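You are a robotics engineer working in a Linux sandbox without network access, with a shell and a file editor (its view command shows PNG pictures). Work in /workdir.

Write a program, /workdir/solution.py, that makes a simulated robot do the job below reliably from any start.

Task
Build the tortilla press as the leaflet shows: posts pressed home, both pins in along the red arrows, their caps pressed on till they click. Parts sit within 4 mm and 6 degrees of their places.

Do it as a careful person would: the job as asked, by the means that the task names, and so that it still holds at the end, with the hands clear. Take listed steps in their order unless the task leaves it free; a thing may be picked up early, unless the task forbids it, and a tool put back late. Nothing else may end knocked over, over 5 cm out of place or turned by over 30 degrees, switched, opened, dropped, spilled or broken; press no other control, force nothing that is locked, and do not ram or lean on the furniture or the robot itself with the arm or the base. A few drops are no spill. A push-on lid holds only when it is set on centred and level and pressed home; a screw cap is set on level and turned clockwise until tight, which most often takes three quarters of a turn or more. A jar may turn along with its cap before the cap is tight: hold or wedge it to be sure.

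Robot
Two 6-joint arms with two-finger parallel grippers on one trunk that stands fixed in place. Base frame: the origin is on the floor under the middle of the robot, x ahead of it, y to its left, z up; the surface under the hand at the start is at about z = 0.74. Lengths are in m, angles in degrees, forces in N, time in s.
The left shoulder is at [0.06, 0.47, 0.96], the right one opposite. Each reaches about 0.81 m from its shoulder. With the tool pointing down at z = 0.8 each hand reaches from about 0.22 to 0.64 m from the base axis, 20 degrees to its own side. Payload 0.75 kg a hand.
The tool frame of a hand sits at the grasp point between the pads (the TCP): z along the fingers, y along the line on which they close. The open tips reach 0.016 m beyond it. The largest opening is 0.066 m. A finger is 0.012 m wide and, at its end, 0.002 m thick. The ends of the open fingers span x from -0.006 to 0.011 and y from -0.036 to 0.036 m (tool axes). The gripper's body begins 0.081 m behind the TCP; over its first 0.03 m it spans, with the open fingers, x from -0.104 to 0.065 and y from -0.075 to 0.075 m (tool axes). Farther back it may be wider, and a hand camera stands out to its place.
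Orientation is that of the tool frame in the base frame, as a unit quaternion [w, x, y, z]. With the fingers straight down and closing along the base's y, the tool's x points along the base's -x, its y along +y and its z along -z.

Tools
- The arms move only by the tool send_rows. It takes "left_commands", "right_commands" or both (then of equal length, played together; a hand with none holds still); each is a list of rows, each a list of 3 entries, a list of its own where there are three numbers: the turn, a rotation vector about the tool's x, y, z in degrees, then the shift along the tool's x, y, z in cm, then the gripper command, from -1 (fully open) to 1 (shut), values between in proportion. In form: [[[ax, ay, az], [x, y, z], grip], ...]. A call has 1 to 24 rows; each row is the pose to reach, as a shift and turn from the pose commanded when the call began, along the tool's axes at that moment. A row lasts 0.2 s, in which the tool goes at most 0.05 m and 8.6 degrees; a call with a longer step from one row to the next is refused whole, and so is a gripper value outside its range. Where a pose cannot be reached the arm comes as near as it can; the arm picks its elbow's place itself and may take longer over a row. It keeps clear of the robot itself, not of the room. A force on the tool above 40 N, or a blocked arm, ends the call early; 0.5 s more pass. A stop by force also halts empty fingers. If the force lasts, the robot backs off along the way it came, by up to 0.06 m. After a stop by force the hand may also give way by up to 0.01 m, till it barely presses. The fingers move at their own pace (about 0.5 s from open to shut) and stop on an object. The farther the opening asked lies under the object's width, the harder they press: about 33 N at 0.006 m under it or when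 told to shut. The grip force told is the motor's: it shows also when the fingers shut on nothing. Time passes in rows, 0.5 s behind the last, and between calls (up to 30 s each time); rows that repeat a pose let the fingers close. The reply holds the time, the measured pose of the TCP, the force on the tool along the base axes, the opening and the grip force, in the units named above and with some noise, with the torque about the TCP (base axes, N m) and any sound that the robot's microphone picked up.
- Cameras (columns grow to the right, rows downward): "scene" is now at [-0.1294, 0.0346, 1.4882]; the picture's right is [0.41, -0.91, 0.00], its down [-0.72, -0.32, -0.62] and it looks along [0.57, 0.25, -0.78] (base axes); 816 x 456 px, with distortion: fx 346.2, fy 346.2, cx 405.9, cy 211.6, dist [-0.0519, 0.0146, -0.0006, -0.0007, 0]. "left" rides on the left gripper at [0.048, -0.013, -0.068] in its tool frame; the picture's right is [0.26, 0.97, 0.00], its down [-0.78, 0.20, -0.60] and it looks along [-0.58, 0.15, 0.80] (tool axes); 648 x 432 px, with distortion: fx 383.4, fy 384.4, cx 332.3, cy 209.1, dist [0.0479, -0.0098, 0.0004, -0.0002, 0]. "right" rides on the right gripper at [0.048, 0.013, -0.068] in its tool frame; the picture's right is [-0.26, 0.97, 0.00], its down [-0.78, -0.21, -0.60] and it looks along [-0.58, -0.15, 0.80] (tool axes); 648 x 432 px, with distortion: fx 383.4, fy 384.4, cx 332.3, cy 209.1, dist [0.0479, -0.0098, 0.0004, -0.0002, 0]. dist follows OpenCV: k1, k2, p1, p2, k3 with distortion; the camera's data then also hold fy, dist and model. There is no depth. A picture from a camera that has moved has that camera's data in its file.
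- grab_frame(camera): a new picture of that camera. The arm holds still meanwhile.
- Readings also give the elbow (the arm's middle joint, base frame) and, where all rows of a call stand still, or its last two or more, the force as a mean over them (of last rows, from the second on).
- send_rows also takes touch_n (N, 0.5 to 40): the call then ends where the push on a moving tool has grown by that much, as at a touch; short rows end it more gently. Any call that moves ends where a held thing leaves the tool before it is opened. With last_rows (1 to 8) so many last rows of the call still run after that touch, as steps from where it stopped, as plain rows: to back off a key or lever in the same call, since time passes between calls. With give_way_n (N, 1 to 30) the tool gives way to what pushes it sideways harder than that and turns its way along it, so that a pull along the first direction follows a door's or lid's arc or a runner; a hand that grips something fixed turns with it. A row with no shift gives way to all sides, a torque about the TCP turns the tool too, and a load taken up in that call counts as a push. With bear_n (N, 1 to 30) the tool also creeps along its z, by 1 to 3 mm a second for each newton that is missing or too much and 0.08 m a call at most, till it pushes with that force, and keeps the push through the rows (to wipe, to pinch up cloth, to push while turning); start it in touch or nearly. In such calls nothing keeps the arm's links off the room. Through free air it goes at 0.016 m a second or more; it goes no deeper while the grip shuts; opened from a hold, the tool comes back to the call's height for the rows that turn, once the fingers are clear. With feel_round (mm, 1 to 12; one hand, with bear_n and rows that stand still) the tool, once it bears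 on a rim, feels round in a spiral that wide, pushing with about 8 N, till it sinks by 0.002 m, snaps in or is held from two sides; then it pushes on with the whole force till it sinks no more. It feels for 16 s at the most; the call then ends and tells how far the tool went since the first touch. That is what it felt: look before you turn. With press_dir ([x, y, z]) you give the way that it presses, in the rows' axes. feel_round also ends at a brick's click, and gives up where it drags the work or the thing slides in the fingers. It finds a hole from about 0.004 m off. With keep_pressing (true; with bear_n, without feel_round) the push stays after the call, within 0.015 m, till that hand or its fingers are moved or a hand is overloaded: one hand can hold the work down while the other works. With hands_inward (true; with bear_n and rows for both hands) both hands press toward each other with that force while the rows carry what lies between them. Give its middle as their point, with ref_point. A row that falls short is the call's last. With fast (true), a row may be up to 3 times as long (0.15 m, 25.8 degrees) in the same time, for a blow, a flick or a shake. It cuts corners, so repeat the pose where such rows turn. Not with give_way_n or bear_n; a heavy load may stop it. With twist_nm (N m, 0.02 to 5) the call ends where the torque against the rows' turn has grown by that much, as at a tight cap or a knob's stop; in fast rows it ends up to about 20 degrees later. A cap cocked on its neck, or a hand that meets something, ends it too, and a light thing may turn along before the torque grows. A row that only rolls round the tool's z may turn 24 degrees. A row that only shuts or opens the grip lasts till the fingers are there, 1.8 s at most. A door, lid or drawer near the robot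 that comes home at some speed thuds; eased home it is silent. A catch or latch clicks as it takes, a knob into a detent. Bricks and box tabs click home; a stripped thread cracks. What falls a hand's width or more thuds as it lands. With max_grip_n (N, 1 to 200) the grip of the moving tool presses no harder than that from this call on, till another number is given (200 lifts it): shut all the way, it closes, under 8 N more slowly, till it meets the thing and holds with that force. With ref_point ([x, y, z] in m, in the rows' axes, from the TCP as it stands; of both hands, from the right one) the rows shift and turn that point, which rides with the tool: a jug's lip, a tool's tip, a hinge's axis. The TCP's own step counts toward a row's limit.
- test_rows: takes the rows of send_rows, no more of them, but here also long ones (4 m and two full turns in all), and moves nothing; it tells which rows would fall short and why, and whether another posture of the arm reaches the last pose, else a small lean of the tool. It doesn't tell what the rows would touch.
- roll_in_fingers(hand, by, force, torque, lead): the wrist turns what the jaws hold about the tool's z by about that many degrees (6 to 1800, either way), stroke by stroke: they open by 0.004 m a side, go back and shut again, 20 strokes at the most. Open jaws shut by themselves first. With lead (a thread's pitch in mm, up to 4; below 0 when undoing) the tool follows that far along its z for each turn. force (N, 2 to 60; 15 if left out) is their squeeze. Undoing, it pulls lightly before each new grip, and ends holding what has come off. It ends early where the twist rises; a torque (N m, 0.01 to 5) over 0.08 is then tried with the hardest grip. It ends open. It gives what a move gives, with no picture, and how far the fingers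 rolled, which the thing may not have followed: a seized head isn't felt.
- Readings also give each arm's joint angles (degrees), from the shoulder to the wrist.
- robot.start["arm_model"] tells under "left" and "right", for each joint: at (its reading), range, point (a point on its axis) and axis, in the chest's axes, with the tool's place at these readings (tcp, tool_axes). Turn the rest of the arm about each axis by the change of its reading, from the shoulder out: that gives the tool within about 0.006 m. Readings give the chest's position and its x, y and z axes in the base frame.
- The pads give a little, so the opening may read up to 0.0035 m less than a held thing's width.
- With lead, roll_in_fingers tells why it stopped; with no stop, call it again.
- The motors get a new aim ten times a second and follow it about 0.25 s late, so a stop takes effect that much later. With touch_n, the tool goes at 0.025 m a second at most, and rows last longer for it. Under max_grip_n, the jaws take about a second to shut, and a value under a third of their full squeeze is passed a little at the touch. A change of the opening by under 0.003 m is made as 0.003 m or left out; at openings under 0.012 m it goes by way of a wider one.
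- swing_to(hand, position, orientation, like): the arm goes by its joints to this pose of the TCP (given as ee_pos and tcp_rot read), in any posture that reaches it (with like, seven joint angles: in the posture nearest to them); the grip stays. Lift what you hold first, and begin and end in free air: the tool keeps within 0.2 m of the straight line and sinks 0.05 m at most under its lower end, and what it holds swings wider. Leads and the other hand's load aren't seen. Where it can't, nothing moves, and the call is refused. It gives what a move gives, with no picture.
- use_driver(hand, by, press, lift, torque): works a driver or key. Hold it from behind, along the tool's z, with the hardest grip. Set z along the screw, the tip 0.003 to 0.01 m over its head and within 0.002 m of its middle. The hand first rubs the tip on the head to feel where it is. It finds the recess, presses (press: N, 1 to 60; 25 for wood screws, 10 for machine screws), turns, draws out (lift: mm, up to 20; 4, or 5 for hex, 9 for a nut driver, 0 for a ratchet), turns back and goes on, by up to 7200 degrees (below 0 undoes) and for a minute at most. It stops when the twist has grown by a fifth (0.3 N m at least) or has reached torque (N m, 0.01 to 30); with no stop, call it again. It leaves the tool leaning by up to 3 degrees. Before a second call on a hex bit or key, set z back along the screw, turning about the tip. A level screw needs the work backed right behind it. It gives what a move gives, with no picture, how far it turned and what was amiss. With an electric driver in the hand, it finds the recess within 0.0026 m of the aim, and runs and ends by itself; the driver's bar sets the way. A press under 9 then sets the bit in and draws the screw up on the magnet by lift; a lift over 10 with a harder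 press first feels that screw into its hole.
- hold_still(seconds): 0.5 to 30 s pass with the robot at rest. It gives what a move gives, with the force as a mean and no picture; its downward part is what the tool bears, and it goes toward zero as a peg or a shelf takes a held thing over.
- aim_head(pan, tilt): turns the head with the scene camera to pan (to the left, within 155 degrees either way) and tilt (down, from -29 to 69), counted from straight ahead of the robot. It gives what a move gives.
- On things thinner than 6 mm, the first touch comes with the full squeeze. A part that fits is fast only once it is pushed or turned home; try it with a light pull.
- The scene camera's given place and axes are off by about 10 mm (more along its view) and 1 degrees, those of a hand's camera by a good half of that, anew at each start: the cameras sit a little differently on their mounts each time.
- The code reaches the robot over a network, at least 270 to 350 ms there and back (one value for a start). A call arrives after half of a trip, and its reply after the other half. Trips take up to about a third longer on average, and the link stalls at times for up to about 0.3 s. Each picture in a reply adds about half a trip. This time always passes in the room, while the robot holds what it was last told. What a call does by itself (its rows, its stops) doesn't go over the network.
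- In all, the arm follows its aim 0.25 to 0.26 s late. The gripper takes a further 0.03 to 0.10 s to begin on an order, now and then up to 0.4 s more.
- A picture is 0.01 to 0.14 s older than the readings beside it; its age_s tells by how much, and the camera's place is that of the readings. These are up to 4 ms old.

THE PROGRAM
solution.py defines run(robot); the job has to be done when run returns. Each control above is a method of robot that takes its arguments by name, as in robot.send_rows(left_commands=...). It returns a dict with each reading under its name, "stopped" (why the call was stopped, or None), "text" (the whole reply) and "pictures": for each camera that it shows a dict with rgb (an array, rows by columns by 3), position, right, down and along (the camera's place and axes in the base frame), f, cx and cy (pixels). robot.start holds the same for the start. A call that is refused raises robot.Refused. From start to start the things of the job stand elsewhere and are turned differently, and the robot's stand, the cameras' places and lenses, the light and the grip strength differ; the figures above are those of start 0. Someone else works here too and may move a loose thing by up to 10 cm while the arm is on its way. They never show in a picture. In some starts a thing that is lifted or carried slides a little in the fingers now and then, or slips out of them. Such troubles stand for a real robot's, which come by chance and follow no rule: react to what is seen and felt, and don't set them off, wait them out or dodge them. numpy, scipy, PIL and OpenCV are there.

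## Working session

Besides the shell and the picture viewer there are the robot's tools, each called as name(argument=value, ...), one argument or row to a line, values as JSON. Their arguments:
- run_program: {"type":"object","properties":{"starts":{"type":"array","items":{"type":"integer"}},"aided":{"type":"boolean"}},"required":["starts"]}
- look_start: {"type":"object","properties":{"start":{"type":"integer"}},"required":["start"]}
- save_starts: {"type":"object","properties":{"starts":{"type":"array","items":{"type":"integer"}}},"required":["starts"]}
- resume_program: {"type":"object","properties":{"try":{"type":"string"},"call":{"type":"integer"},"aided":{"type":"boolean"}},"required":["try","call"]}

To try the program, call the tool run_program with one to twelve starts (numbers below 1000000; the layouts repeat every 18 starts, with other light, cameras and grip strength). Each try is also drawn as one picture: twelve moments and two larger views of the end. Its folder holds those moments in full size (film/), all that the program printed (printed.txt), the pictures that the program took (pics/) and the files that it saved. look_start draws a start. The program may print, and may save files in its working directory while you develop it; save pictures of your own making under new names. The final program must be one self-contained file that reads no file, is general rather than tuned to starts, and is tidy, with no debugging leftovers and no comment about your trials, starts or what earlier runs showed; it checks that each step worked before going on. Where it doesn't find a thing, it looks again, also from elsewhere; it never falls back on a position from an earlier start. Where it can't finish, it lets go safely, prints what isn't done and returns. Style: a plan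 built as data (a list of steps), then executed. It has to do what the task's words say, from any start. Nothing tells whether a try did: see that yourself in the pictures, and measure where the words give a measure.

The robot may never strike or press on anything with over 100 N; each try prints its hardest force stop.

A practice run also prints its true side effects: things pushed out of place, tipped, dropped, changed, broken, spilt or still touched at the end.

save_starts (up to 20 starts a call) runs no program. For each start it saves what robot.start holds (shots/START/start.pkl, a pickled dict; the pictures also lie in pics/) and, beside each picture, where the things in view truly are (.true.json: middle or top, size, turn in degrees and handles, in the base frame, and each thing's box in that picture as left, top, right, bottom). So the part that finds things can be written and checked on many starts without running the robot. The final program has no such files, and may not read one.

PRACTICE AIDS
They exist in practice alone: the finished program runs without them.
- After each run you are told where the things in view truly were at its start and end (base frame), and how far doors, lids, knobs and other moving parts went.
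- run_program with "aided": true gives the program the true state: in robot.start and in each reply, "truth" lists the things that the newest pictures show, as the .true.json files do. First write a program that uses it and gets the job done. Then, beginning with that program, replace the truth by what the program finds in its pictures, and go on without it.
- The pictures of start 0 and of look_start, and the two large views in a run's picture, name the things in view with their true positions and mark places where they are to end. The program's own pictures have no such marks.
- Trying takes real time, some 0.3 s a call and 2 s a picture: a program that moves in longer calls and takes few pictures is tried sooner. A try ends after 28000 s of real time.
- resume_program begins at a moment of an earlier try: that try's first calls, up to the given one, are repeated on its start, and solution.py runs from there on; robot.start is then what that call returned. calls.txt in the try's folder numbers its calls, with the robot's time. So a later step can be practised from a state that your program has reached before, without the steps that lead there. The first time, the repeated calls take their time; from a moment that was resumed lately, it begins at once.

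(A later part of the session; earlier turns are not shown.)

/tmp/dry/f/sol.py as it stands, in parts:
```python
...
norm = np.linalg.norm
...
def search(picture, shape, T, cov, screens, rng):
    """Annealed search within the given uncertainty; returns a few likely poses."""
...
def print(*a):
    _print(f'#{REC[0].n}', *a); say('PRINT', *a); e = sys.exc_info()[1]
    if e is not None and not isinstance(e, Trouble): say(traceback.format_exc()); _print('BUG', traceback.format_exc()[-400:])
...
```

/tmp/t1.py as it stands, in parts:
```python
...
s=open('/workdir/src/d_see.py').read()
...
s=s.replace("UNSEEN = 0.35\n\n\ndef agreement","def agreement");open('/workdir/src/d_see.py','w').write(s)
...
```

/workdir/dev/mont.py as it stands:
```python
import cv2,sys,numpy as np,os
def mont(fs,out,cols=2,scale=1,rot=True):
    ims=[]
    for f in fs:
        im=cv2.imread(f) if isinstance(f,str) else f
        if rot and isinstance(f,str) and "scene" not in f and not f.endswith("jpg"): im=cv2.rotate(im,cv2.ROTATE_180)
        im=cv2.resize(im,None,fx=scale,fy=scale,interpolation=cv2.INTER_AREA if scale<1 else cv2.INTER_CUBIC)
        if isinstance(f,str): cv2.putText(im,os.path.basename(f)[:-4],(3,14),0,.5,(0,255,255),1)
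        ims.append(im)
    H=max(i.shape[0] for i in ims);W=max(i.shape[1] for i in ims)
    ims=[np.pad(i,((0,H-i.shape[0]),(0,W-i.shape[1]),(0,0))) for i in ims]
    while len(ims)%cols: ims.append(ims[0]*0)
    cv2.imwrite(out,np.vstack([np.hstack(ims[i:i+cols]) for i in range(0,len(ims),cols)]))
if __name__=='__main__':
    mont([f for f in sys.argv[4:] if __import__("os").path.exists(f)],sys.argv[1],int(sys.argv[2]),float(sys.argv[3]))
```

View /workdir/runs/024_start111/film.png

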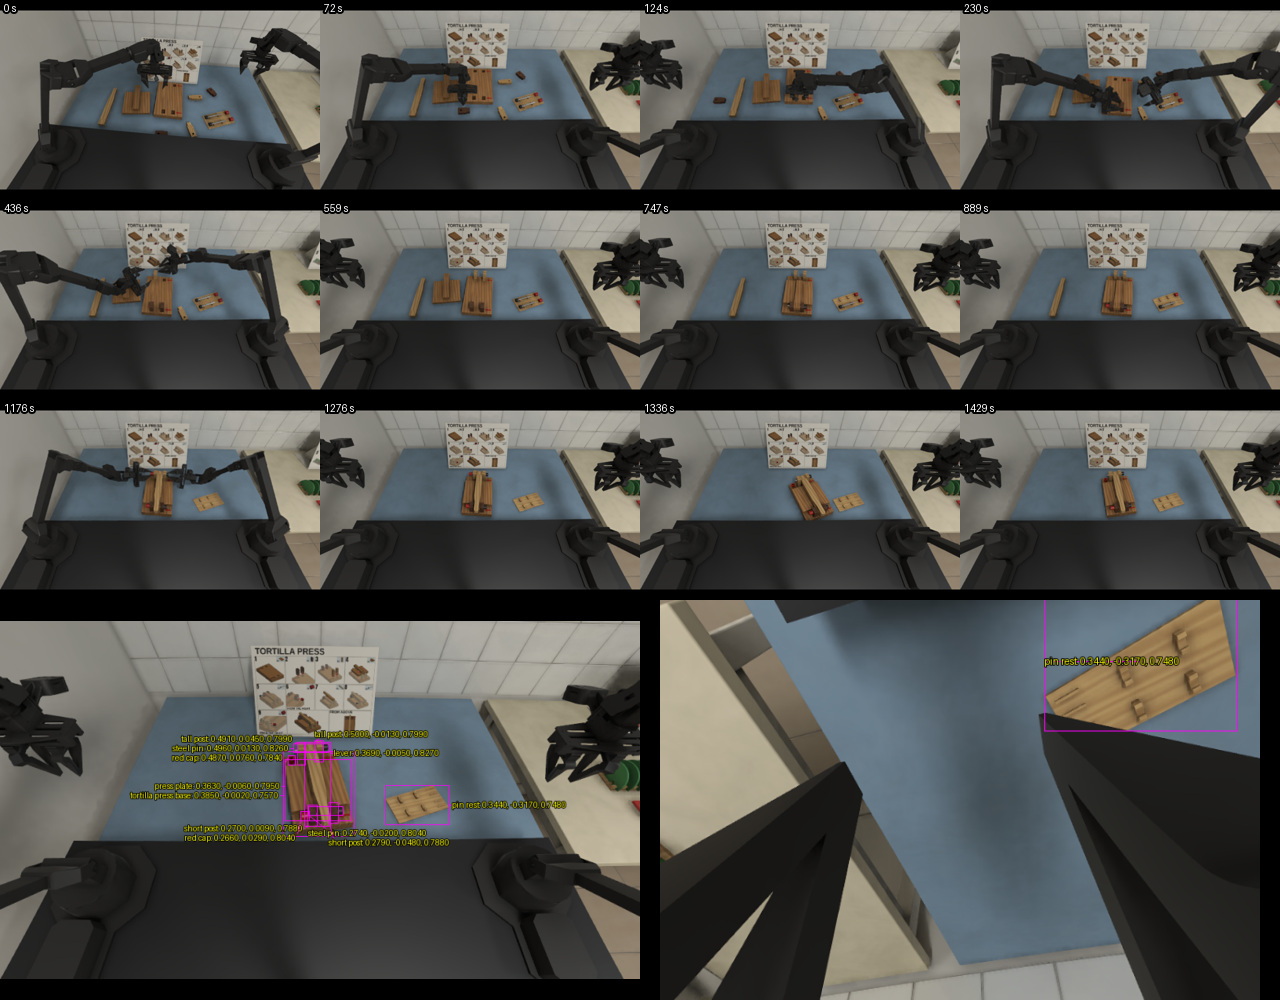

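```bash
cd /workdir/runs/024_start111/pics && ls | grep png | tail -62 | tr '\n' ' '; echo; awk '$2>1130' ../calls.txt | awk '{printf "%s:%s:%s ", $1,$2,substr($4,1,2)}'
```

```text
601_right.png 607_right.png 612_right.png 616_left.png 618_left.png 619_right.png 623_left.png 624_right.png 631_left.png 632_right.png 643_left.png 644_right.png 647_scene.png 650_right.png 652_right.png 657_right.png 663_right.png 666_left.png 668_left.png 673_left.png 678_left.png 682_right.png 684_right.png 685_left.png 695_right.png 697_right.png 703_left.png 704_right.png 711_left.png 712_right.png 740_scene.png 743_left.png 745_scene.png 746_scene.png 749_left.png 751_scene.png 754_left.png 756_scene.png 759_left.png 762_left.png 764_scene.png 767_left.png 770_left.png 773_left.png 777_right.png 779_right.png 788_right.png 790_scene.png 793_left.png 795_scene.png 798_left.png 800_left.png 808_left.png 810_scene.png 813_left.png 815_left.png 825_left.png 827_scene.png 830_left.png 833_left.png 837_left.png 841_left.png 
631:1130.3:sw 632:1130.6:gr 633:1131.0:gr 634:1133.7:se 635:1135.3:se 636:1136.9:se 637:1138.5:se 638:1140.1:se 639:1142.3:se 640:1143.7:sw 641:1146.1:sw 642:1147.2:sw 643:1147.5:gr 644:1150.0:se 645:1150.3:gr 646:1152.6:se 647:1154.2:se 648:1155.8:se 649:1157.5:se 650:1159.1:se 651:1159.4:gr 652:1159.8:gr 653:1162.6:se 654:1164.2:se 655:1165.8:se 656:1167.4:se 657:1169.0:se 658:1171.0:se 659:1171.3:gr 660:1171.8:gr 661:1174.4:se 662:1176.4:se 663:1178.4:se 664:1180.5:se 665:1182.5:se 666:1184.5:se 667:1186.6:se 668:1188.2:se 669:1189.8:se 670:1191.8:se 671:1193.4:se 672:1195.0:se 673:1197.1:se 674:1198.7:se 675:1200.3:se 676:1202.3:se 677:1204.3:se 678:1206.0:se 679:1208.2:se 680:1210.0:se 681:1212.0:se 682:1213.6:se 683:1215.8:se 684:1217.6:se 685:1221.1:sw 686:1224.6:sw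 687:1224.9:gr 688:1227.2:se 689:1230.7:sw 690:1231.0:gr 691:1235.1:sw 692:1235.4:gr 693:1237.0:gr 694:1239.9:se 695:1242.1:sw 696:1242.5:gr 697:1247.3:sw 698:1247.6:gr 699:1250.0:se 700:1253.0:sw 701:1253.3:gr 702:1257.7:sw 703:1258.0:gr 704:1260.4:se 705:1265.3:sw 706:1265.7:gr 707:1268.3:se 708:1269.5:sw 709:1269.8:gr 710:1275.3:sw 711:1275.6:gr 712:1278.0:se 713:1280.8:sw 714:1281.2:gr 715:1283.7:se 716:1285.2:sw 717:1285.5:gr 718:1288.0:se 719:1289.2:sw 720:1289.5:gr 721:1294.5:sw 722:1296.3:se 723:1299.1:sw 724:1299.4:gr 725:1301.9:se 726:1302.2:gr 727:1304.5:se 728:1306.3:se 729:1307.9:se 730:1312.9:se 731:1315.0:se 732:1316.6:se 733:1318.8:se 734:1320.6:se 735:1320.9:gr 736:1323.5:sw 737:1323.8:gr 738:1325.8:se 739:1329.6:sw 740:1329.9:gr 741:1335.5:sw 742:1335.8:gr 743:1341.4:se 744:1344.0:sw 745:1344.3:gr 746:1346.9:se 747:1347.2:gr 748:1349.6:se 749:1351.2:se 750:1355.0:se 751:1357.0:se 752:1358.6:se 753:1360.8:se 754:1362.7:se 755:1363.0:gr 756:1365.6:sw 757:1365.9:gr 758:1370.1:se 759:1372.7:sw 760:1373.0:gr 761:1375.7:se 762:1376.0:gr 763:1378.2:se 764:1379.9:se 765:1381.5:se 766:1383.2:se 767:1387.1:se 768:1389.1:se 769:1390.7:se 770:1392.9:se 771:1394.8:se 772:1395.1:gr 773:1397.9:sw 774:1398.2:gr 775:1401.1:se 776:1404.1:sw 777:1404.4:gr 778:1407.0:se 779:1410.4:sw 780:1410.8:gr 781:1413.5:se 782:1415.2:sw 783:1417.0:sw 784:1417.3:gr 785:1421.0:se 786:1423.0:sw 787:1424.5:sw 788:1424.8:gr 789:1429.2:sw 
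```

```bash
cd /workdir/runs/024_start111/pics && python3 /workdir/dev/mont.py /tmp/m.jpg 4 0.72 684_right.png 685_left.png 697_right.png 703_left.png 704_right.png 711_left.png 712_right.png 743_left.png 749_left.png 759_left.png 762_left.png 767_left.png 793_left.png 833_left.png 837_left.png 841_left.png
```

```text
(no output)
```

View /tmp/m.jpg

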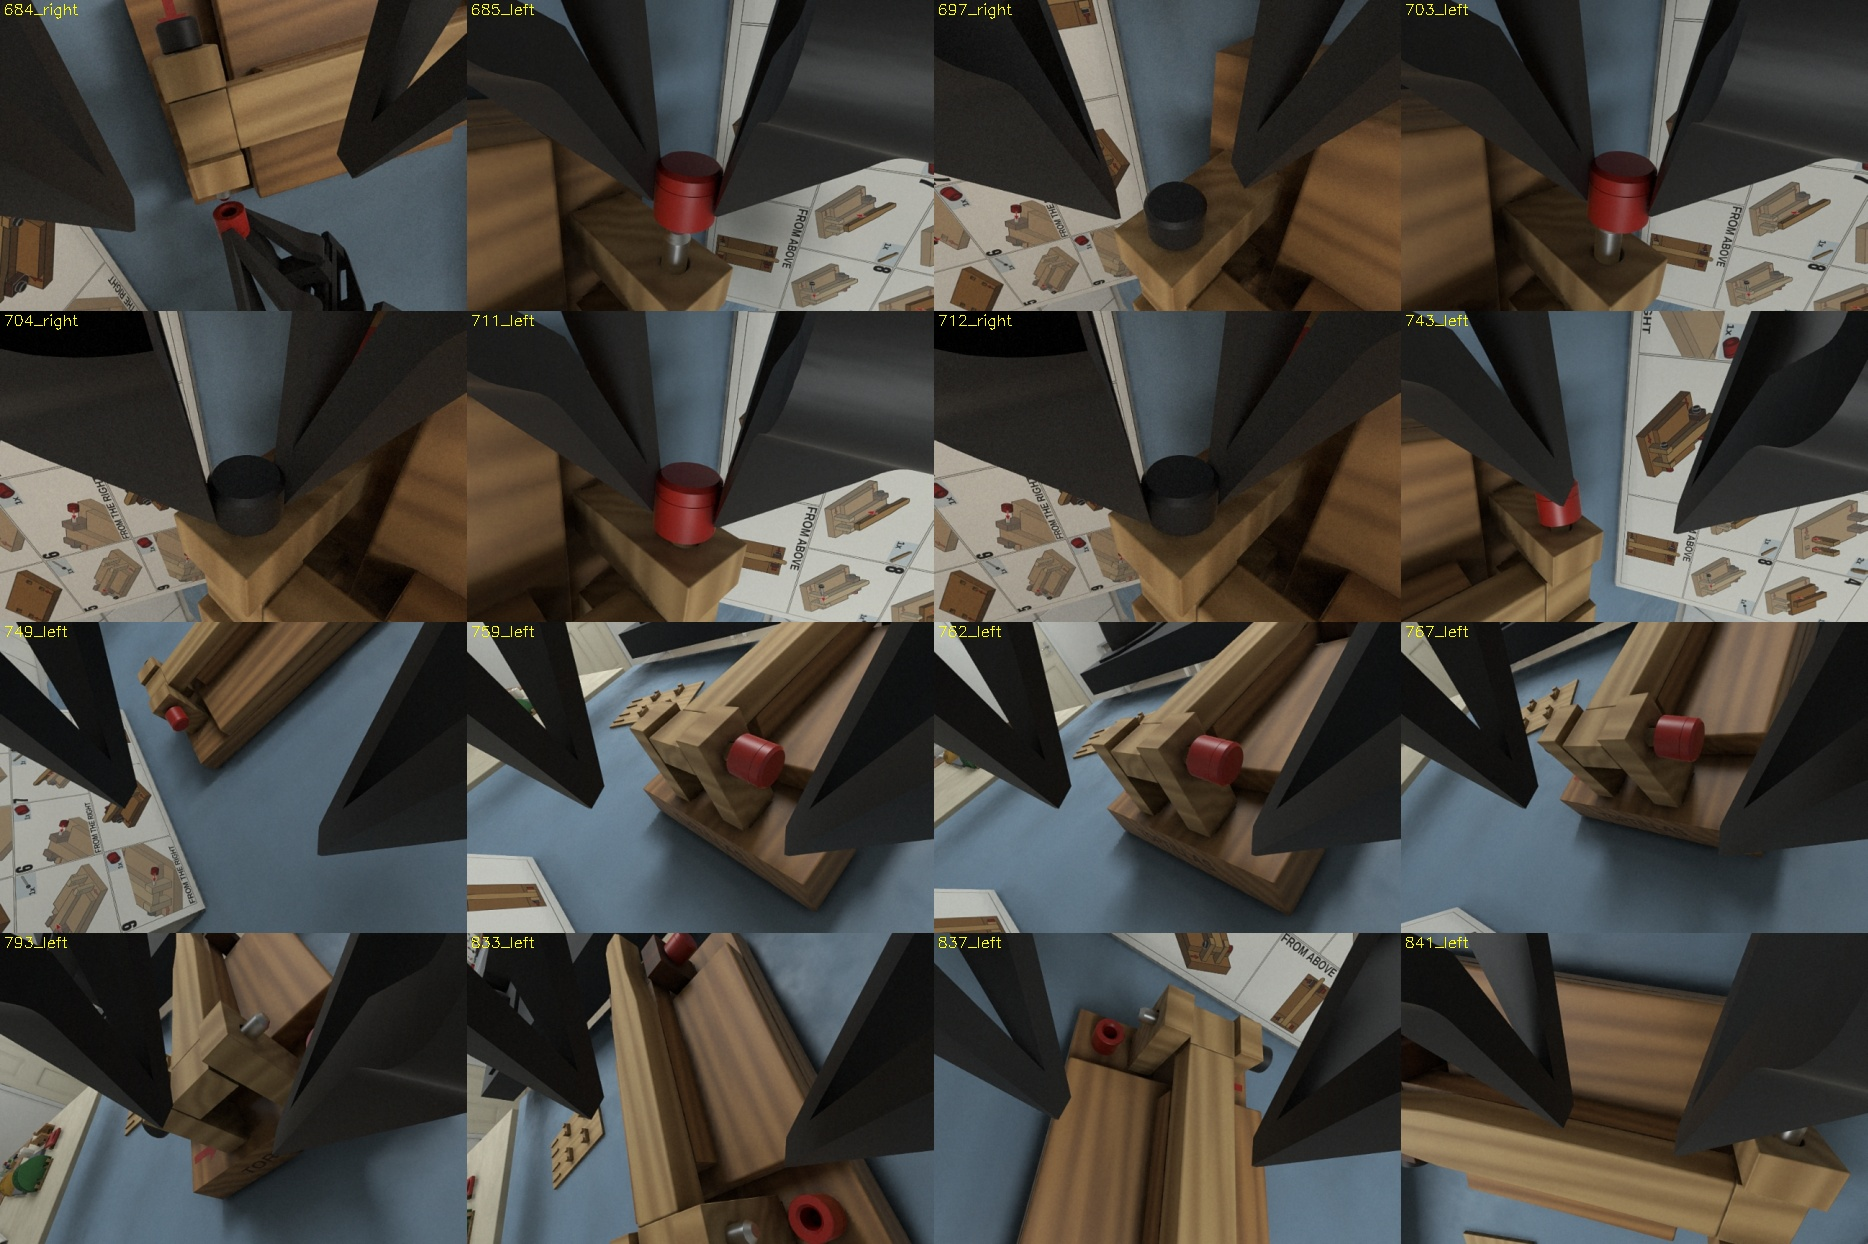

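```bash
cd /workdir && cat > dev/caps.py <<'E'
import sys,glob,re
for batch in sys.argv[1:]:
    for f in sorted(glob.glob(f'/workdir/runs/{batch}_*/log.txt')):
        step=None;out={}
        for l in open(f):
            m=re.search(r'======== \d+ (.*?)  t=',l)
            if m: step=m.group(1);brisk=0;snap=False
            if step and 'cap' in step:
                if 'press_briskly' in l: brisk+=1
                if 'heard' in l and 'snap' in l: snap=True
                m=re.search(r'< push \[(.*?)\] (\w+) p \[(.*?)\] F \[(.*?)\].*\| .* F \[(.*?)\]',l)
                if m:
                    import numpy as np
                    n=lambda s:np.linalg.norm(np.array(s.replace(',',' ').split(),float))
                    if n(m.group(1))>5: out.setdefault(step,[m.group(3).split()[0]]).append(f"{'b' if brisk else ''}{n(m.group(1)):.0f}:{n(m.group(4)):.0f}{'*' if snap else ''}")
        print(f.split('/')[-2],*[f'| x={float(v[0]):.0f} '+' '.join(v[1:][-5:] if len(v)>5 else v[1:][-2:]) for k,v in out.items()])
E
python3 dev/caps.py 018 020 025
```

```text
018_start56 | x=470 14:14 20:21* | x=260 8:7 14:14*
018_start59 | x=486 14:17 20:25* | x=273 14:20 20:22*
018_start61 | x=471 14:17 20:23* | x=262 14:14 20:23*
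018_start63 | x=286 20:23 26:25* | x=500 14:20 20:21*
018_start64 | x=513 14:15 20:21* | x=296 14:17 20:23*
018_start66 | x=514 14:16 20:21* | x=303 20:22 26:29*
018_start67 | x=493 8:9 14:17 20:25 26:26 32:28* | x=272 14:18 20:24*
018_start68 | x=484 14:21 20:23* | x=263 20:26 26:31*
018_start69 | x=271 14:18 20:23* | x=485 20:24 26:27*
018_start73 | x=487 8:8 14:13* | x=270 8:15 14:15*
018_start74 | x=470 8:10 14:16*
018_start76 | x=505 26:24 32:27 b32:30 b32:33 b32:34* | x=282 20:21 26:27*
020_start77 | x=475 20:23 26:28* | x=265 8:11 14:15 20:25 26:28 32:29*
020_start79 | x=484 8:9 14:15* | x=272 14:14 20:22*
020_start81 | x=283 20:24 26:29* | x=502 8:12 14:17*
020_start82 | x=527 14:17 20:22* | x=306 14:14 20:20*
020_start83 | x=542 8:11 14:19* | x=330 14:16 20:22*
020_start88 | x=306 8:10 15:15* | x=500 14:14 20:20 26:24 32:27 b32:31*
020_start89 | x=475 8:10 14:18 20:25 26:29 33:32* | x=264 8:7 14:15 20:22 26:29 32:30*
020_start90 | x=271 20:25 26:32* | x=492 14:14 20:22*
020_start92 | x=470 20:22 26:29* | x=261 14:17 20:24*
020_start93 | x=294 20:23 26:27* | x=514 8:10 14:14*
020_start96 | x=503 14:16 20:19* | x=290 14:17 20:23*
020_start98 | x=516 14:17 20:20* | x=300 20:23 26:27*
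025_start101 | x=540 14:17 20:23 26:23 32:26 b32:33* | x=325 8:11 14:18*
025_start108 | x=291 20:24 26:29* | x=514 14:16 20:21*
025_start111 | x=294 14:15 20:25* | x=518 14:21 20:24 26:28 32:28 b32:36
025_start119 | x=527 20:19 26:24 32:27 b32:31 b32:33* | x=306 14:18 20:23*
025_start126 | x=268 20:19 26:29* | x=490 8:8 14:15*
025_start95 | x=474 8:8 14:14* | x=259 14:16 20:22*
```

```bash
cd /workdir && ls && wc -l src/*.py && cat build.sh && ls runs | tail -30
```

```text
build.sh
dev
pics
runs
shots
solution.py
src
start0
   115 src/a_geo.py
   198 src/b_shapes.py
   131 src/c_arms.py
   285 src/d_see.py
   130 src/e_find.py
   132 src/f_world.py
   282 src/g_rig.py
   348 src/h_look.py
   306 src/i_plan.py
   410 src/j_handle.py
   388 src/k_build.py
    70 src/l_job.py
  2795 total
#!/bin/bash
# usage: build.sh [extra dev files...]
cd /workdir
cat src/[a-z]_*.py | sed -E 's/^from [a-z]_[a-z]+ import \*$//' > /tmp/sol.py
for f in "$@"; do echo >> /tmp/sol.py; cat $f >> /tmp/sol.py; done
cp /tmp/sol.py solution.py; python3 -c "import ast;ast.parse(open('/workdir/solution.py').read())" && wc -l solution.py
023_start100
023_start101
023_start106
023_start84
023_start85
023_start86
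023_start87
023_start91
023_start94
023_start95
023_start97
023_start99
024_start107
024_start108
024_start110
024_start111
024_start114
024_start116
024_start118
024_start119
024_start125
024_start126
024_start129
024_start134
025_start101
025_start108
025_start111
025_start119
025_start126
025_start95
```

```bash
cd /workdir && cat src/k_build.py
```

```text
from j_handle import *

# ---------------------------------------------------------------- building the press

FORCES = (8, 14, 20, 26, 32, 38, 44)
CAP_FORCE, RUN_UP = 32, 0.007
LAID = ('plate', 'lever')
PIN_STAGES = (0.068, 0.049, 0.031, 0.016, 0.0015)
LIGHT_GRIP, FIRM_GRIP = 8, 16
NUDGES = 0.0015 * np.array([(0, 0), (0, 0), (1, 0), (-1, 0), (0, 1), (0, -1)])


def nudges(place):
    """Small shifts across the way in, to try one after the other."""
    return NUDGES @ np.array([np.cross(place.way, Y), Y]) * (place.kind not in LAID)


class Builder(Handler):
    """Sets the parts in their places and checks each."""

    def __init__(self, robot):
        super().__init__(robot)
        self.step, self.attempt = None, 0
        self.at_work, self.entered, self.seats = None, False, {}

    def standing(self, name, place):
        """How far a part is short of its place along the way in, how far aside, and by what angle it is turned."""
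        T = self.world.at(name, 'base')
        goal = nearest_goal(place, T)
        miss = move(goal, place.lead) - move(T, place.lead)
        return miss @ place.way, norm(miss - (miss @ place.way) * place.way), gap(T, goal)[1]

    def started(self, name, place):
        """Whether a part is in the opening that leads to its place."""
        out, aside, degrees = self.standing(name, place)
        leeway = 0.005 if 'post' in place.kind else 0.012
        return -0.008 < out < place.stroke - 0.003 and aside < leeway and degrees < 10

    def nearly_home(self, name, place):
        return self.standing(name, place)[0] < 0.005

    def in_line(self, name, place, out, aside=np.zeros(3)):
        """The part's pose on the base, in line with its place and that far short of it."""
        return pose(None, aside - out * place.way) @ nearest_goal(place, self.world.at(name, 'base'))

    def tool_for(self, name, place, out, aside=np.zeros(3)):
        return self.world.at('base') @ self.in_line(name, place, out, aside) @ inv(self.world.local[name])

    def way(self, place):
        return self.world.at('base')[:3, :3] @ place.way

    def posts(self):
        return [name for name in self.fitted.values() if 'post' in name]

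    def seat(self, name, place, out, doubt, slack):
        """Notes that a part is led by its hole or socket; the doubt and the slack along it are in mm."""
        world, along = self.world, abs(place.way)
        world.put(name, self.in_line(name, place, out), spread(0.3 + doubt * along, 0.5), 'base', place.kind)
        world.slack[name], self.seats[name] = spread(slack * along, 0), place

    def confirm(self, side, name):
        """A part that is led by its hole is no farther in than home, whatever a picture suggests."""
        super().confirm(side, name)
        if name in self.world.slack and name in self.seats:
            beyond = min(self.standing(name, self.seats[name])[0], 0)
            self.world.local[name] = pose(None, beyond * self.seats[name].way) @ self.world.local[name]

    # -- watching a part go in

    def neighbours(self, name, place):
        """The base and the parts on it that stand near a place."""
        world, point = self.world, move(place.goal, place.lead)
        return ['base'] + [other for other in world.riders('base') if other != name and
                           outside(move(inv(world.local[other]), point), world.shape(other).solids) < 0.07]

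    def inspect(self, cameras, name, place):
        """Looks at a part and at where it belongs."""
        pictures, seen = [self.snap(camera) for camera in cameras], {}
        for other in self.neighbours(name, place) + [name]:
            seen[other] = []
            for picture in pictures:
                seen[other].append(self.spot(picture, other, stays=other == 'base' and True in seen[other]))
        missed = any(there is False and picture.fits['base'].seen > 100
                     for there, picture in zip(seen['base'], pictures))
        if missed and not any(True in seen[other] for other in seen if other == 'base' or other in self.posts()):
            raise Trouble('the base is not where it was')
        if False in seen[name] and True not in seen[name]:
            self.lose_sight(name)
            raise Trouble(f'the {place.kind} is not where it should be')

    def jostled(self, name):
        """After a touch, the base may have shifted and the part slid in the fingers."""
        world = self.world
        world.loosen('base', level(world.at('base'), 0.4, 0.2))
        world.loosen(name, in_fingers(world.local[name], 0.6, 1.2))

    def watch(self, side, name, place):
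        """Brings the free hand's camera to where it tells most about the part. Gives the cameras to look with."""
        world, other = self.world, OTHER[side]
        if world.held(other):
            return [side]
        home = self.tool_for(name, place, 0)
        back = home @ shift(z=-0.03)
        stops = np.array([self.tool_for(name, place, place.stroke / 2), home, back, shift(z=0.02) @ back])
        postures = [q for q in joints_near(side, stops, world.joints(side)) if np.isfinite(q).all()]
        keep_off = [body for q in postures for body in arm_bodies(side, q, 0.05)]
        mouth = move(world.at('base') @ place.goal, place.lead) - 1.15 * place.stroke * self.way(place)
        groups = [[name], [n for n in self.neighbours(name, place) if n == 'base' or n in self.posts()]]
        to_mouth = adjoint(pose(None, -mouth) @ world.at(name))
        known = to_mouth @ world.doubt(name, 'base') @ to_mouth.T + spread(0.2, 0.2)
        if self.arms[other].opening < WIDEST - 0.003:
            self.set_grip(other, WIDEST)
        return [other, side] if self.take_view(other, mouth, groups, keep_off=keep_off, known=known) else [side]

    def line_up(self, side, name, place, out, cameras, aside=np.zeros(3)):
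        """Looks and corrects until a part stands in line with its place, that far short of it."""
        world = self.world
        for _ in range(3):
            self.inspect(cameras, name, place)
            T = self.tool_for(name, place, out, aside)
            distance, degrees = gap(world.at(side), T)
            far = distance > 0.004 or degrees > 2
            if far:
                self.line(side, T, 0.04)
            self.settle(side, T, move(world.local[name], place.lead), self.way(place))
            if not far:
                return

    # -- the stages of setting a part in

    def offer(self, names, place, sides):
        """Fetches a part and holds it just short of its place."""
        side, name, posture = self.bring(names, place, sides)
        self.park(OTHER[side])
        self.go(side, posture)
        self.inspect([side], name, place)
        self.at_work, self.entered = (side, name, place), False
        self.line(side, self.tool_for(name, place, place.stroke + 0.008))
        if place.kind in ROUND_PARTS:
            self.inspect(self.watch(side, name, place)[:1], name, place)
        return side, name, self.watch(side, name, place)

    def take_hold(self, name, sides, grasps, costs=0.0, push=np.zeros(3)):
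        """Shuts one of the hands on a part that is on the base, with room to push it that far. Gives hand and grasp."""
        world, T = self.world, self.world.at(name)
        frames = T @ SPINS if KIT[name] in ROUND_PARTS else T[None]

        def stops(at):
            return np.concatenate([pick_stops(at)[:3], [pose(None, push) @ at]])

        around = self.bodies([name, *world.empty_hands()])
        choices = {side: self.choose(side, frames, grasps, stops, [OPEN_BY] * 3 + [LET_GO_BY], around, costs)
                   for side in sides if not world.held(side)}
        side = min(choices, key=lambda side: choices[side].costs.min(), default=None)
        if not side or not np.isfinite(choices[side].costs.min()):
            raise NoWay(f'there is no way to take hold of the {KIT[name]} on the base')
        g = choices[side].costs.argmin()
        self.park(OTHER[side])
        world.reframe(name, inv(T) @ frames[choices[side].frames[g]])
        self.close_on(side, name, grasps.only(g), choices[side].postures[g])
        return side, grasps.only(g)

    def regrip(self, name, place, sides, by_tips=False):
        """Takes hold of a part that is in its opening or, lest the fingers slide, sets their shut tips on its end."""
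        grasps = (PRODS if by_tips else GRASPS)[place.kind]
        push = max(self.standing(name, place)[0] - 0.002, 0) * self.way(place)
        costs = slant(grasps, place) + pressing(place, pose(None, push) @ self.world.at(name) @ grasps.poses)
        side, grasp = self.take_hold(name, sides, grasps, costs + 0.4 * self.rng.random(len(grasps.costs)), push)
        self.hold(side, name, grasp)
        return side

    def begin(self, place, sides=tuple(SIDES)):
        """Gets a part into a hand at its place, newly offered or taken hold of again. Gives hand, part and cameras."""
        world = self.world
        names = [name for name, kind in KIT.items() if kind == place.kind and name not in self.fitted.values()]
        self.take_stock()
        self.find_missing()
        for name in names:
            if world.parent[name] not in SIDES and self.started(name, place):
                by_tips = place.kind not in ('pin', *LAID) and self.nearly_home(name, place) and self.attempt % 2
                side = self.regrip(name, place, sides, by_tips)
                self.at_work, self.entered = (side, name, place), True
                return side, name, self.watch(side, name, place)
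        self.centre_base(9 / (1 + 3 * self.attempt))
        if place.kind == 'plate':
            self.lift_and_centre(names[0], place)
        return self.offer(names, place, sides)

    def advance(self, side, name, place, out, force=1.0, aside=np.zeros(3), sway=0.0):
        """Moves a part along the way in, swaying if it has to find a slot. Gives the force that it meets."""
        depths = np.linspace(self.standing(name, place)[0], out, 7)[1:-1] if sway else ()
        via = [self.tool_for(name, place, depth, (-1) ** i * sway * X) for i, depth in enumerate(depths)]
        self.line(side, self.tool_for(name, place, out, aside), 0.01 if sway else 0.025, via,
                  free=False, force=-force * self.way(place))
        self.jostled(name)
        return -self.arms[side].force @ self.way(place) * (self.standing(name, place)[0] > out + 0.0005)

    def enter(self, side, name, place, cameras):
        """Gets the leading end of the part into its opening. Gives the cameras that now watch it."""
        for attempt, aside in enumerate(nudges(place)):
            if self.entered:
                break
            if attempt % 2:
                cameras = self.watch(side, name, place) if not self.world.held(OTHER[side]) else cameras
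            self.line_up(side, name, place, place.stroke + 0.0035, cameras, aside)
            if place.kind != 'pin' or self.advance(side, name, place, place.stroke - 0.004, 0.5, aside) < 6:
                sway = min(0.001 * (attempt + 1), 0.0025) * (place.kind in LAID)
                self.advance(side, name, place, place.stroke - 0.009, 0.5, aside, sway)
            self.inspect(cameras, name, place)
            self.entered = self.standing(name, place)[0] < place.stroke - 0.0045
            if not self.entered:
                self.line(side, pose(None, -0.006 * self.way(place)) @ self.world.at(side), free=False)
                self.jostled(name)
        if not self.entered:
            raise Trouble(f'the {place.kind} does not go in')
        return cameras

    def loads(self, work, force):
        return {side: (self.tool_for(name, place, self.standing(name, place)[0]), -force * self.way(place))
                for side, name, place in work}

    def press(self, work, most=FORCES[-1]):
        """Presses parts toward their places, harder each time, till something snaps home. Gives whether it did."""
        for force in FORCES:
            if 'snap' in self.heard or force > most or self.push(self.loads(work, force))['stopped']:
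                break
        self.relax(*[side for side, _, _ in work])
        return 'snap' in self.heard

    def press_briskly(self, work):
        """Presses a tight cap on in one go after a short run-up, for a stretched arm can't lean any harder."""
        (side, _, place), loads = work[0], self.loads(work, CAP_FORCE)
        self.line(side, pose(None, -RUN_UP * self.way(place)) @ self.world.at(side), free=False)
        self.push(loads, 2)
        self.relax(*loads)
        return 'snap' in self.heard

    def leave(self, side, name, place):
        """Lets go of a part that is in its opening."""
        out = self.standing(name, place)[0]
        self.let_go(side, 'base')
        if place.kind not in LAID:
            self.seat(name, place, out, 2, 12 if place.kind == 'pin' else 4)

    def finish(self, cameras, short):
        """Lets go and checks that the part sits in its place."""
        (side, name, place), self.at_work = self.at_work, None
        self.leave(side, name, place)
        self.inspect(cameras, name, place)
        out, aside, degrees = self.standing(name, place)
        if out > short or aside > 0.0022 or degrees > 4:
            raise Trouble(f'the {place.kind} is {1000 * out:.1f} mm short of its place and {1000 * aside:.1f} mm aside')
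        self.fitted[self.step] = name

    # -- the steps of the leaflet

    def fit_post(self, places):
        """Presses a post into whichever of two sockets is empty and harder to get at."""
        world = self.world
        empty = [place for place in places if not any(self.started(name, place) for name in self.posts())]
        names = [name for name in world.kind if KIT[name] == places[0].kind]
        loose = [world.at(name)[:3, 3] for name in names if world.parent[name] is None]
        begun = [place for place in empty for name in names if self.started(name, place)]
        source = shoulder(nearer_side(np.mean(loose or [-Y], 0)))
        place = max(begun or empty, key=lambda place: abs((world.at('base') @ place.goal)[1, 3] - source[1]))
        if not begun:
            self.heard = ''
        side, name, cameras = self.begin(place)
        cameras = self.enter(side, name, place, cameras)
        self.advance(side, name, place, 0)
        snapped = self.press([(side, name, place)])
        self.finish(cameras, 0.003 if snapped else 0.0005)
        self.seat(name, place, 0, 0, 0)

    def lay(self, place):
        """Lays the plate or the lever down with its end between two posts."""
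        side, name, cameras = self.begin(place)
        cameras = self.enter(side, name, place, cameras)
        self.advance(side, name, place, 0.004, 0)
        self.inspect(cameras, name, place)
        lead = move(self.world.local[name], place.lead)
        self.settle(side, self.tool_for(name, place, 0.004), lead, Z, tries=3, free=False)
        self.advance(side, name, place, -0.001, self.arms[side].weight + 1.5)
        self.finish(cameras, 0.002)
        self.world.slack[name] = spread(np.array([0.5, 1.5, 0.3]), np.array([0.3, 0.3, 0.7]))

    def steady(self, side, place):
        """Holds the post at the far end of a pin's way, so that the base stays put. Gives whether it can."""
        far_end = move(place.goal, place.lead)
        post = min(self.posts(), key=lambda name: norm(self.world.local[name][:3, 3] - far_end))
        try:
            self.take_hold(post, [side], GRASPS[KIT[post]])
        except NoWay:
            return False
        return True

    def fit_pin(self, place):
        """Slides a pin through in a light grip that lets it line up. If it sticks, the other hand holds the press."""
        side, name, cameras = self.begin(place)
        stuck, steadied = 2 * self.entered, False
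        cameras = self.enter(side, name, place, cameras)
        for attempt, aside in enumerate(nudges(place)):
            if stuck + attempt >= 2 and not steadied:
                steadied = self.steady(OTHER[side], place)
            self.set_grip(side, 0, FIRM_GRIP if steadied else LIGHT_GRIP)
            stages = [out for out in PIN_STAGES if out < self.standing(name, place)[0] - 0.003]
            if all(self.advance(side, name, place, out, 1.5, aside) < (14 if steadied else 7) for out in stages):
                break
            self.advance(side, name, place, self.standing(name, place)[0] + 0.004, 0)
            self.inspect(cameras, name, place)
        if steadied:
            self.back_off(OTHER[side], self.arms[OTHER[side]].opening + LET_GO_BY)
        self.finish(cameras, 0.009)

    def fit_cap(self, place, pin_step, pin_place):
        """Presses a cap on with one hand while the other backs the pin's head."""
        world, pin = self.world, self.fitted[pin_step]
        side, name, cameras = self.begin(place, [nearer_side(move(world.at('base'), X))])
        if not self.entered:
            self.heard = ''
            self.line_up(side, name, place, place.stroke + 0.005, cameras)
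        backer = self.regrip(pin, pin_place, [OTHER[side]], self.arms[side].width < KNOB)
        self.arms[backer].weight = 0.0
        self.advance(backer, pin, pin_place, 0, 2)
        self.enter(side, name, place, [side, backer])
        self.advance(side, name, place, 0.002)
        work = (side, name, place), (backer, pin, pin_place)
        clicked = self.press(work, CAP_FORCE)
        for _ in range(3):
            clicked = clicked or self.nearly_home(name, place) and self.press_briskly(work)
        if not clicked:
            raise Trouble('the cap did not click')
        world.loosen('base', level(world.at('base'), 2, 1))
        self.fitted[self.step], self.at_work = name, None
        self.leave(side, name, place)
        self.leave(backer, pin, pin_place)

    def check_press(self, places):
        """Looks the finished press over, from as many sides as it takes to see every part."""
        world, unseen = self.world, list(self.fitted.values())[::-1]
        self.take_stock()
        for side in 4 * list(SIDES):
            self.set_grip(side, WIDEST)
            name = min(unseen[:3], key=lambda name: norm(world.at(name)[:3, 3] - shoulder(side)))
            if self.take_view(side, move(world.at(name), world.shape(name).middle), [[name], unseen], (0.24, 0.3)):
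                seen = self.look(side, 'base', *self.fitted.values())
                unseen = [name for name in unseen if not seen[name]]
            self.park(side)
            if not unseen:
                break
        for label, name in self.fitted.items():
            standings = [self.standing(name, place) for place in places if place.kind == KIT[name]]
            out, aside, degrees = min(standings, key=lambda standing: standing[1])
            if name in unseen or np.hypot(out, aside) > 0.004 or degrees > 6:
                raise Trouble(f'the {label} is not seen in its place')

    # -- mishaps

    def recover(self):
        """After a mishap: what is in its opening is let go there, what isn't is drawn back, and so are empty hands."""
        world = self.world
        for side in SIDES:
            name = world.held(side)
            if name in self.fitted.values():
                self.let_go(side, 'base')
            elif not name and clearance(self.moving(side, world.joints(side)[None]), self.bodies([side]))[0] < 0.012:
                self.back_off(side, min(self.arms[side].opening + LET_GO_BY, WIDEST))
        if self.at_work:
            (side, name, place), self.at_work = self.at_work, None
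            if world.held(side) != name:
                self.back_off(side, 0.03)
            elif self.entered and place.kind not in LAID and self.standing(name, place)[0] < place.stroke - 0.004:
                self.leave(side, name, place)
            else:
                back = max(place.stroke + 0.012 - self.standing(name, place)[0], 0.012)
                self.line(side, pose(None, -back * self.way(place)) @ world.at(side), free=False)

    def lay_down_and_forget(self):
        """When a step keeps failing, a held part may lie otherwise than thought: it is set down, to be found anew."""
        for name in filter(None, map(self.world.held, SIDES)):
            self.set_aside(name, ())
            self.lose_sight(name)

    def empty_hand(self, side):
        """Sets down what a hand still holds, and takes the hand out of the way."""
        if self.world.held(side):
            self.set_aside(self.world.held(side), ())
        self.park(side)
```

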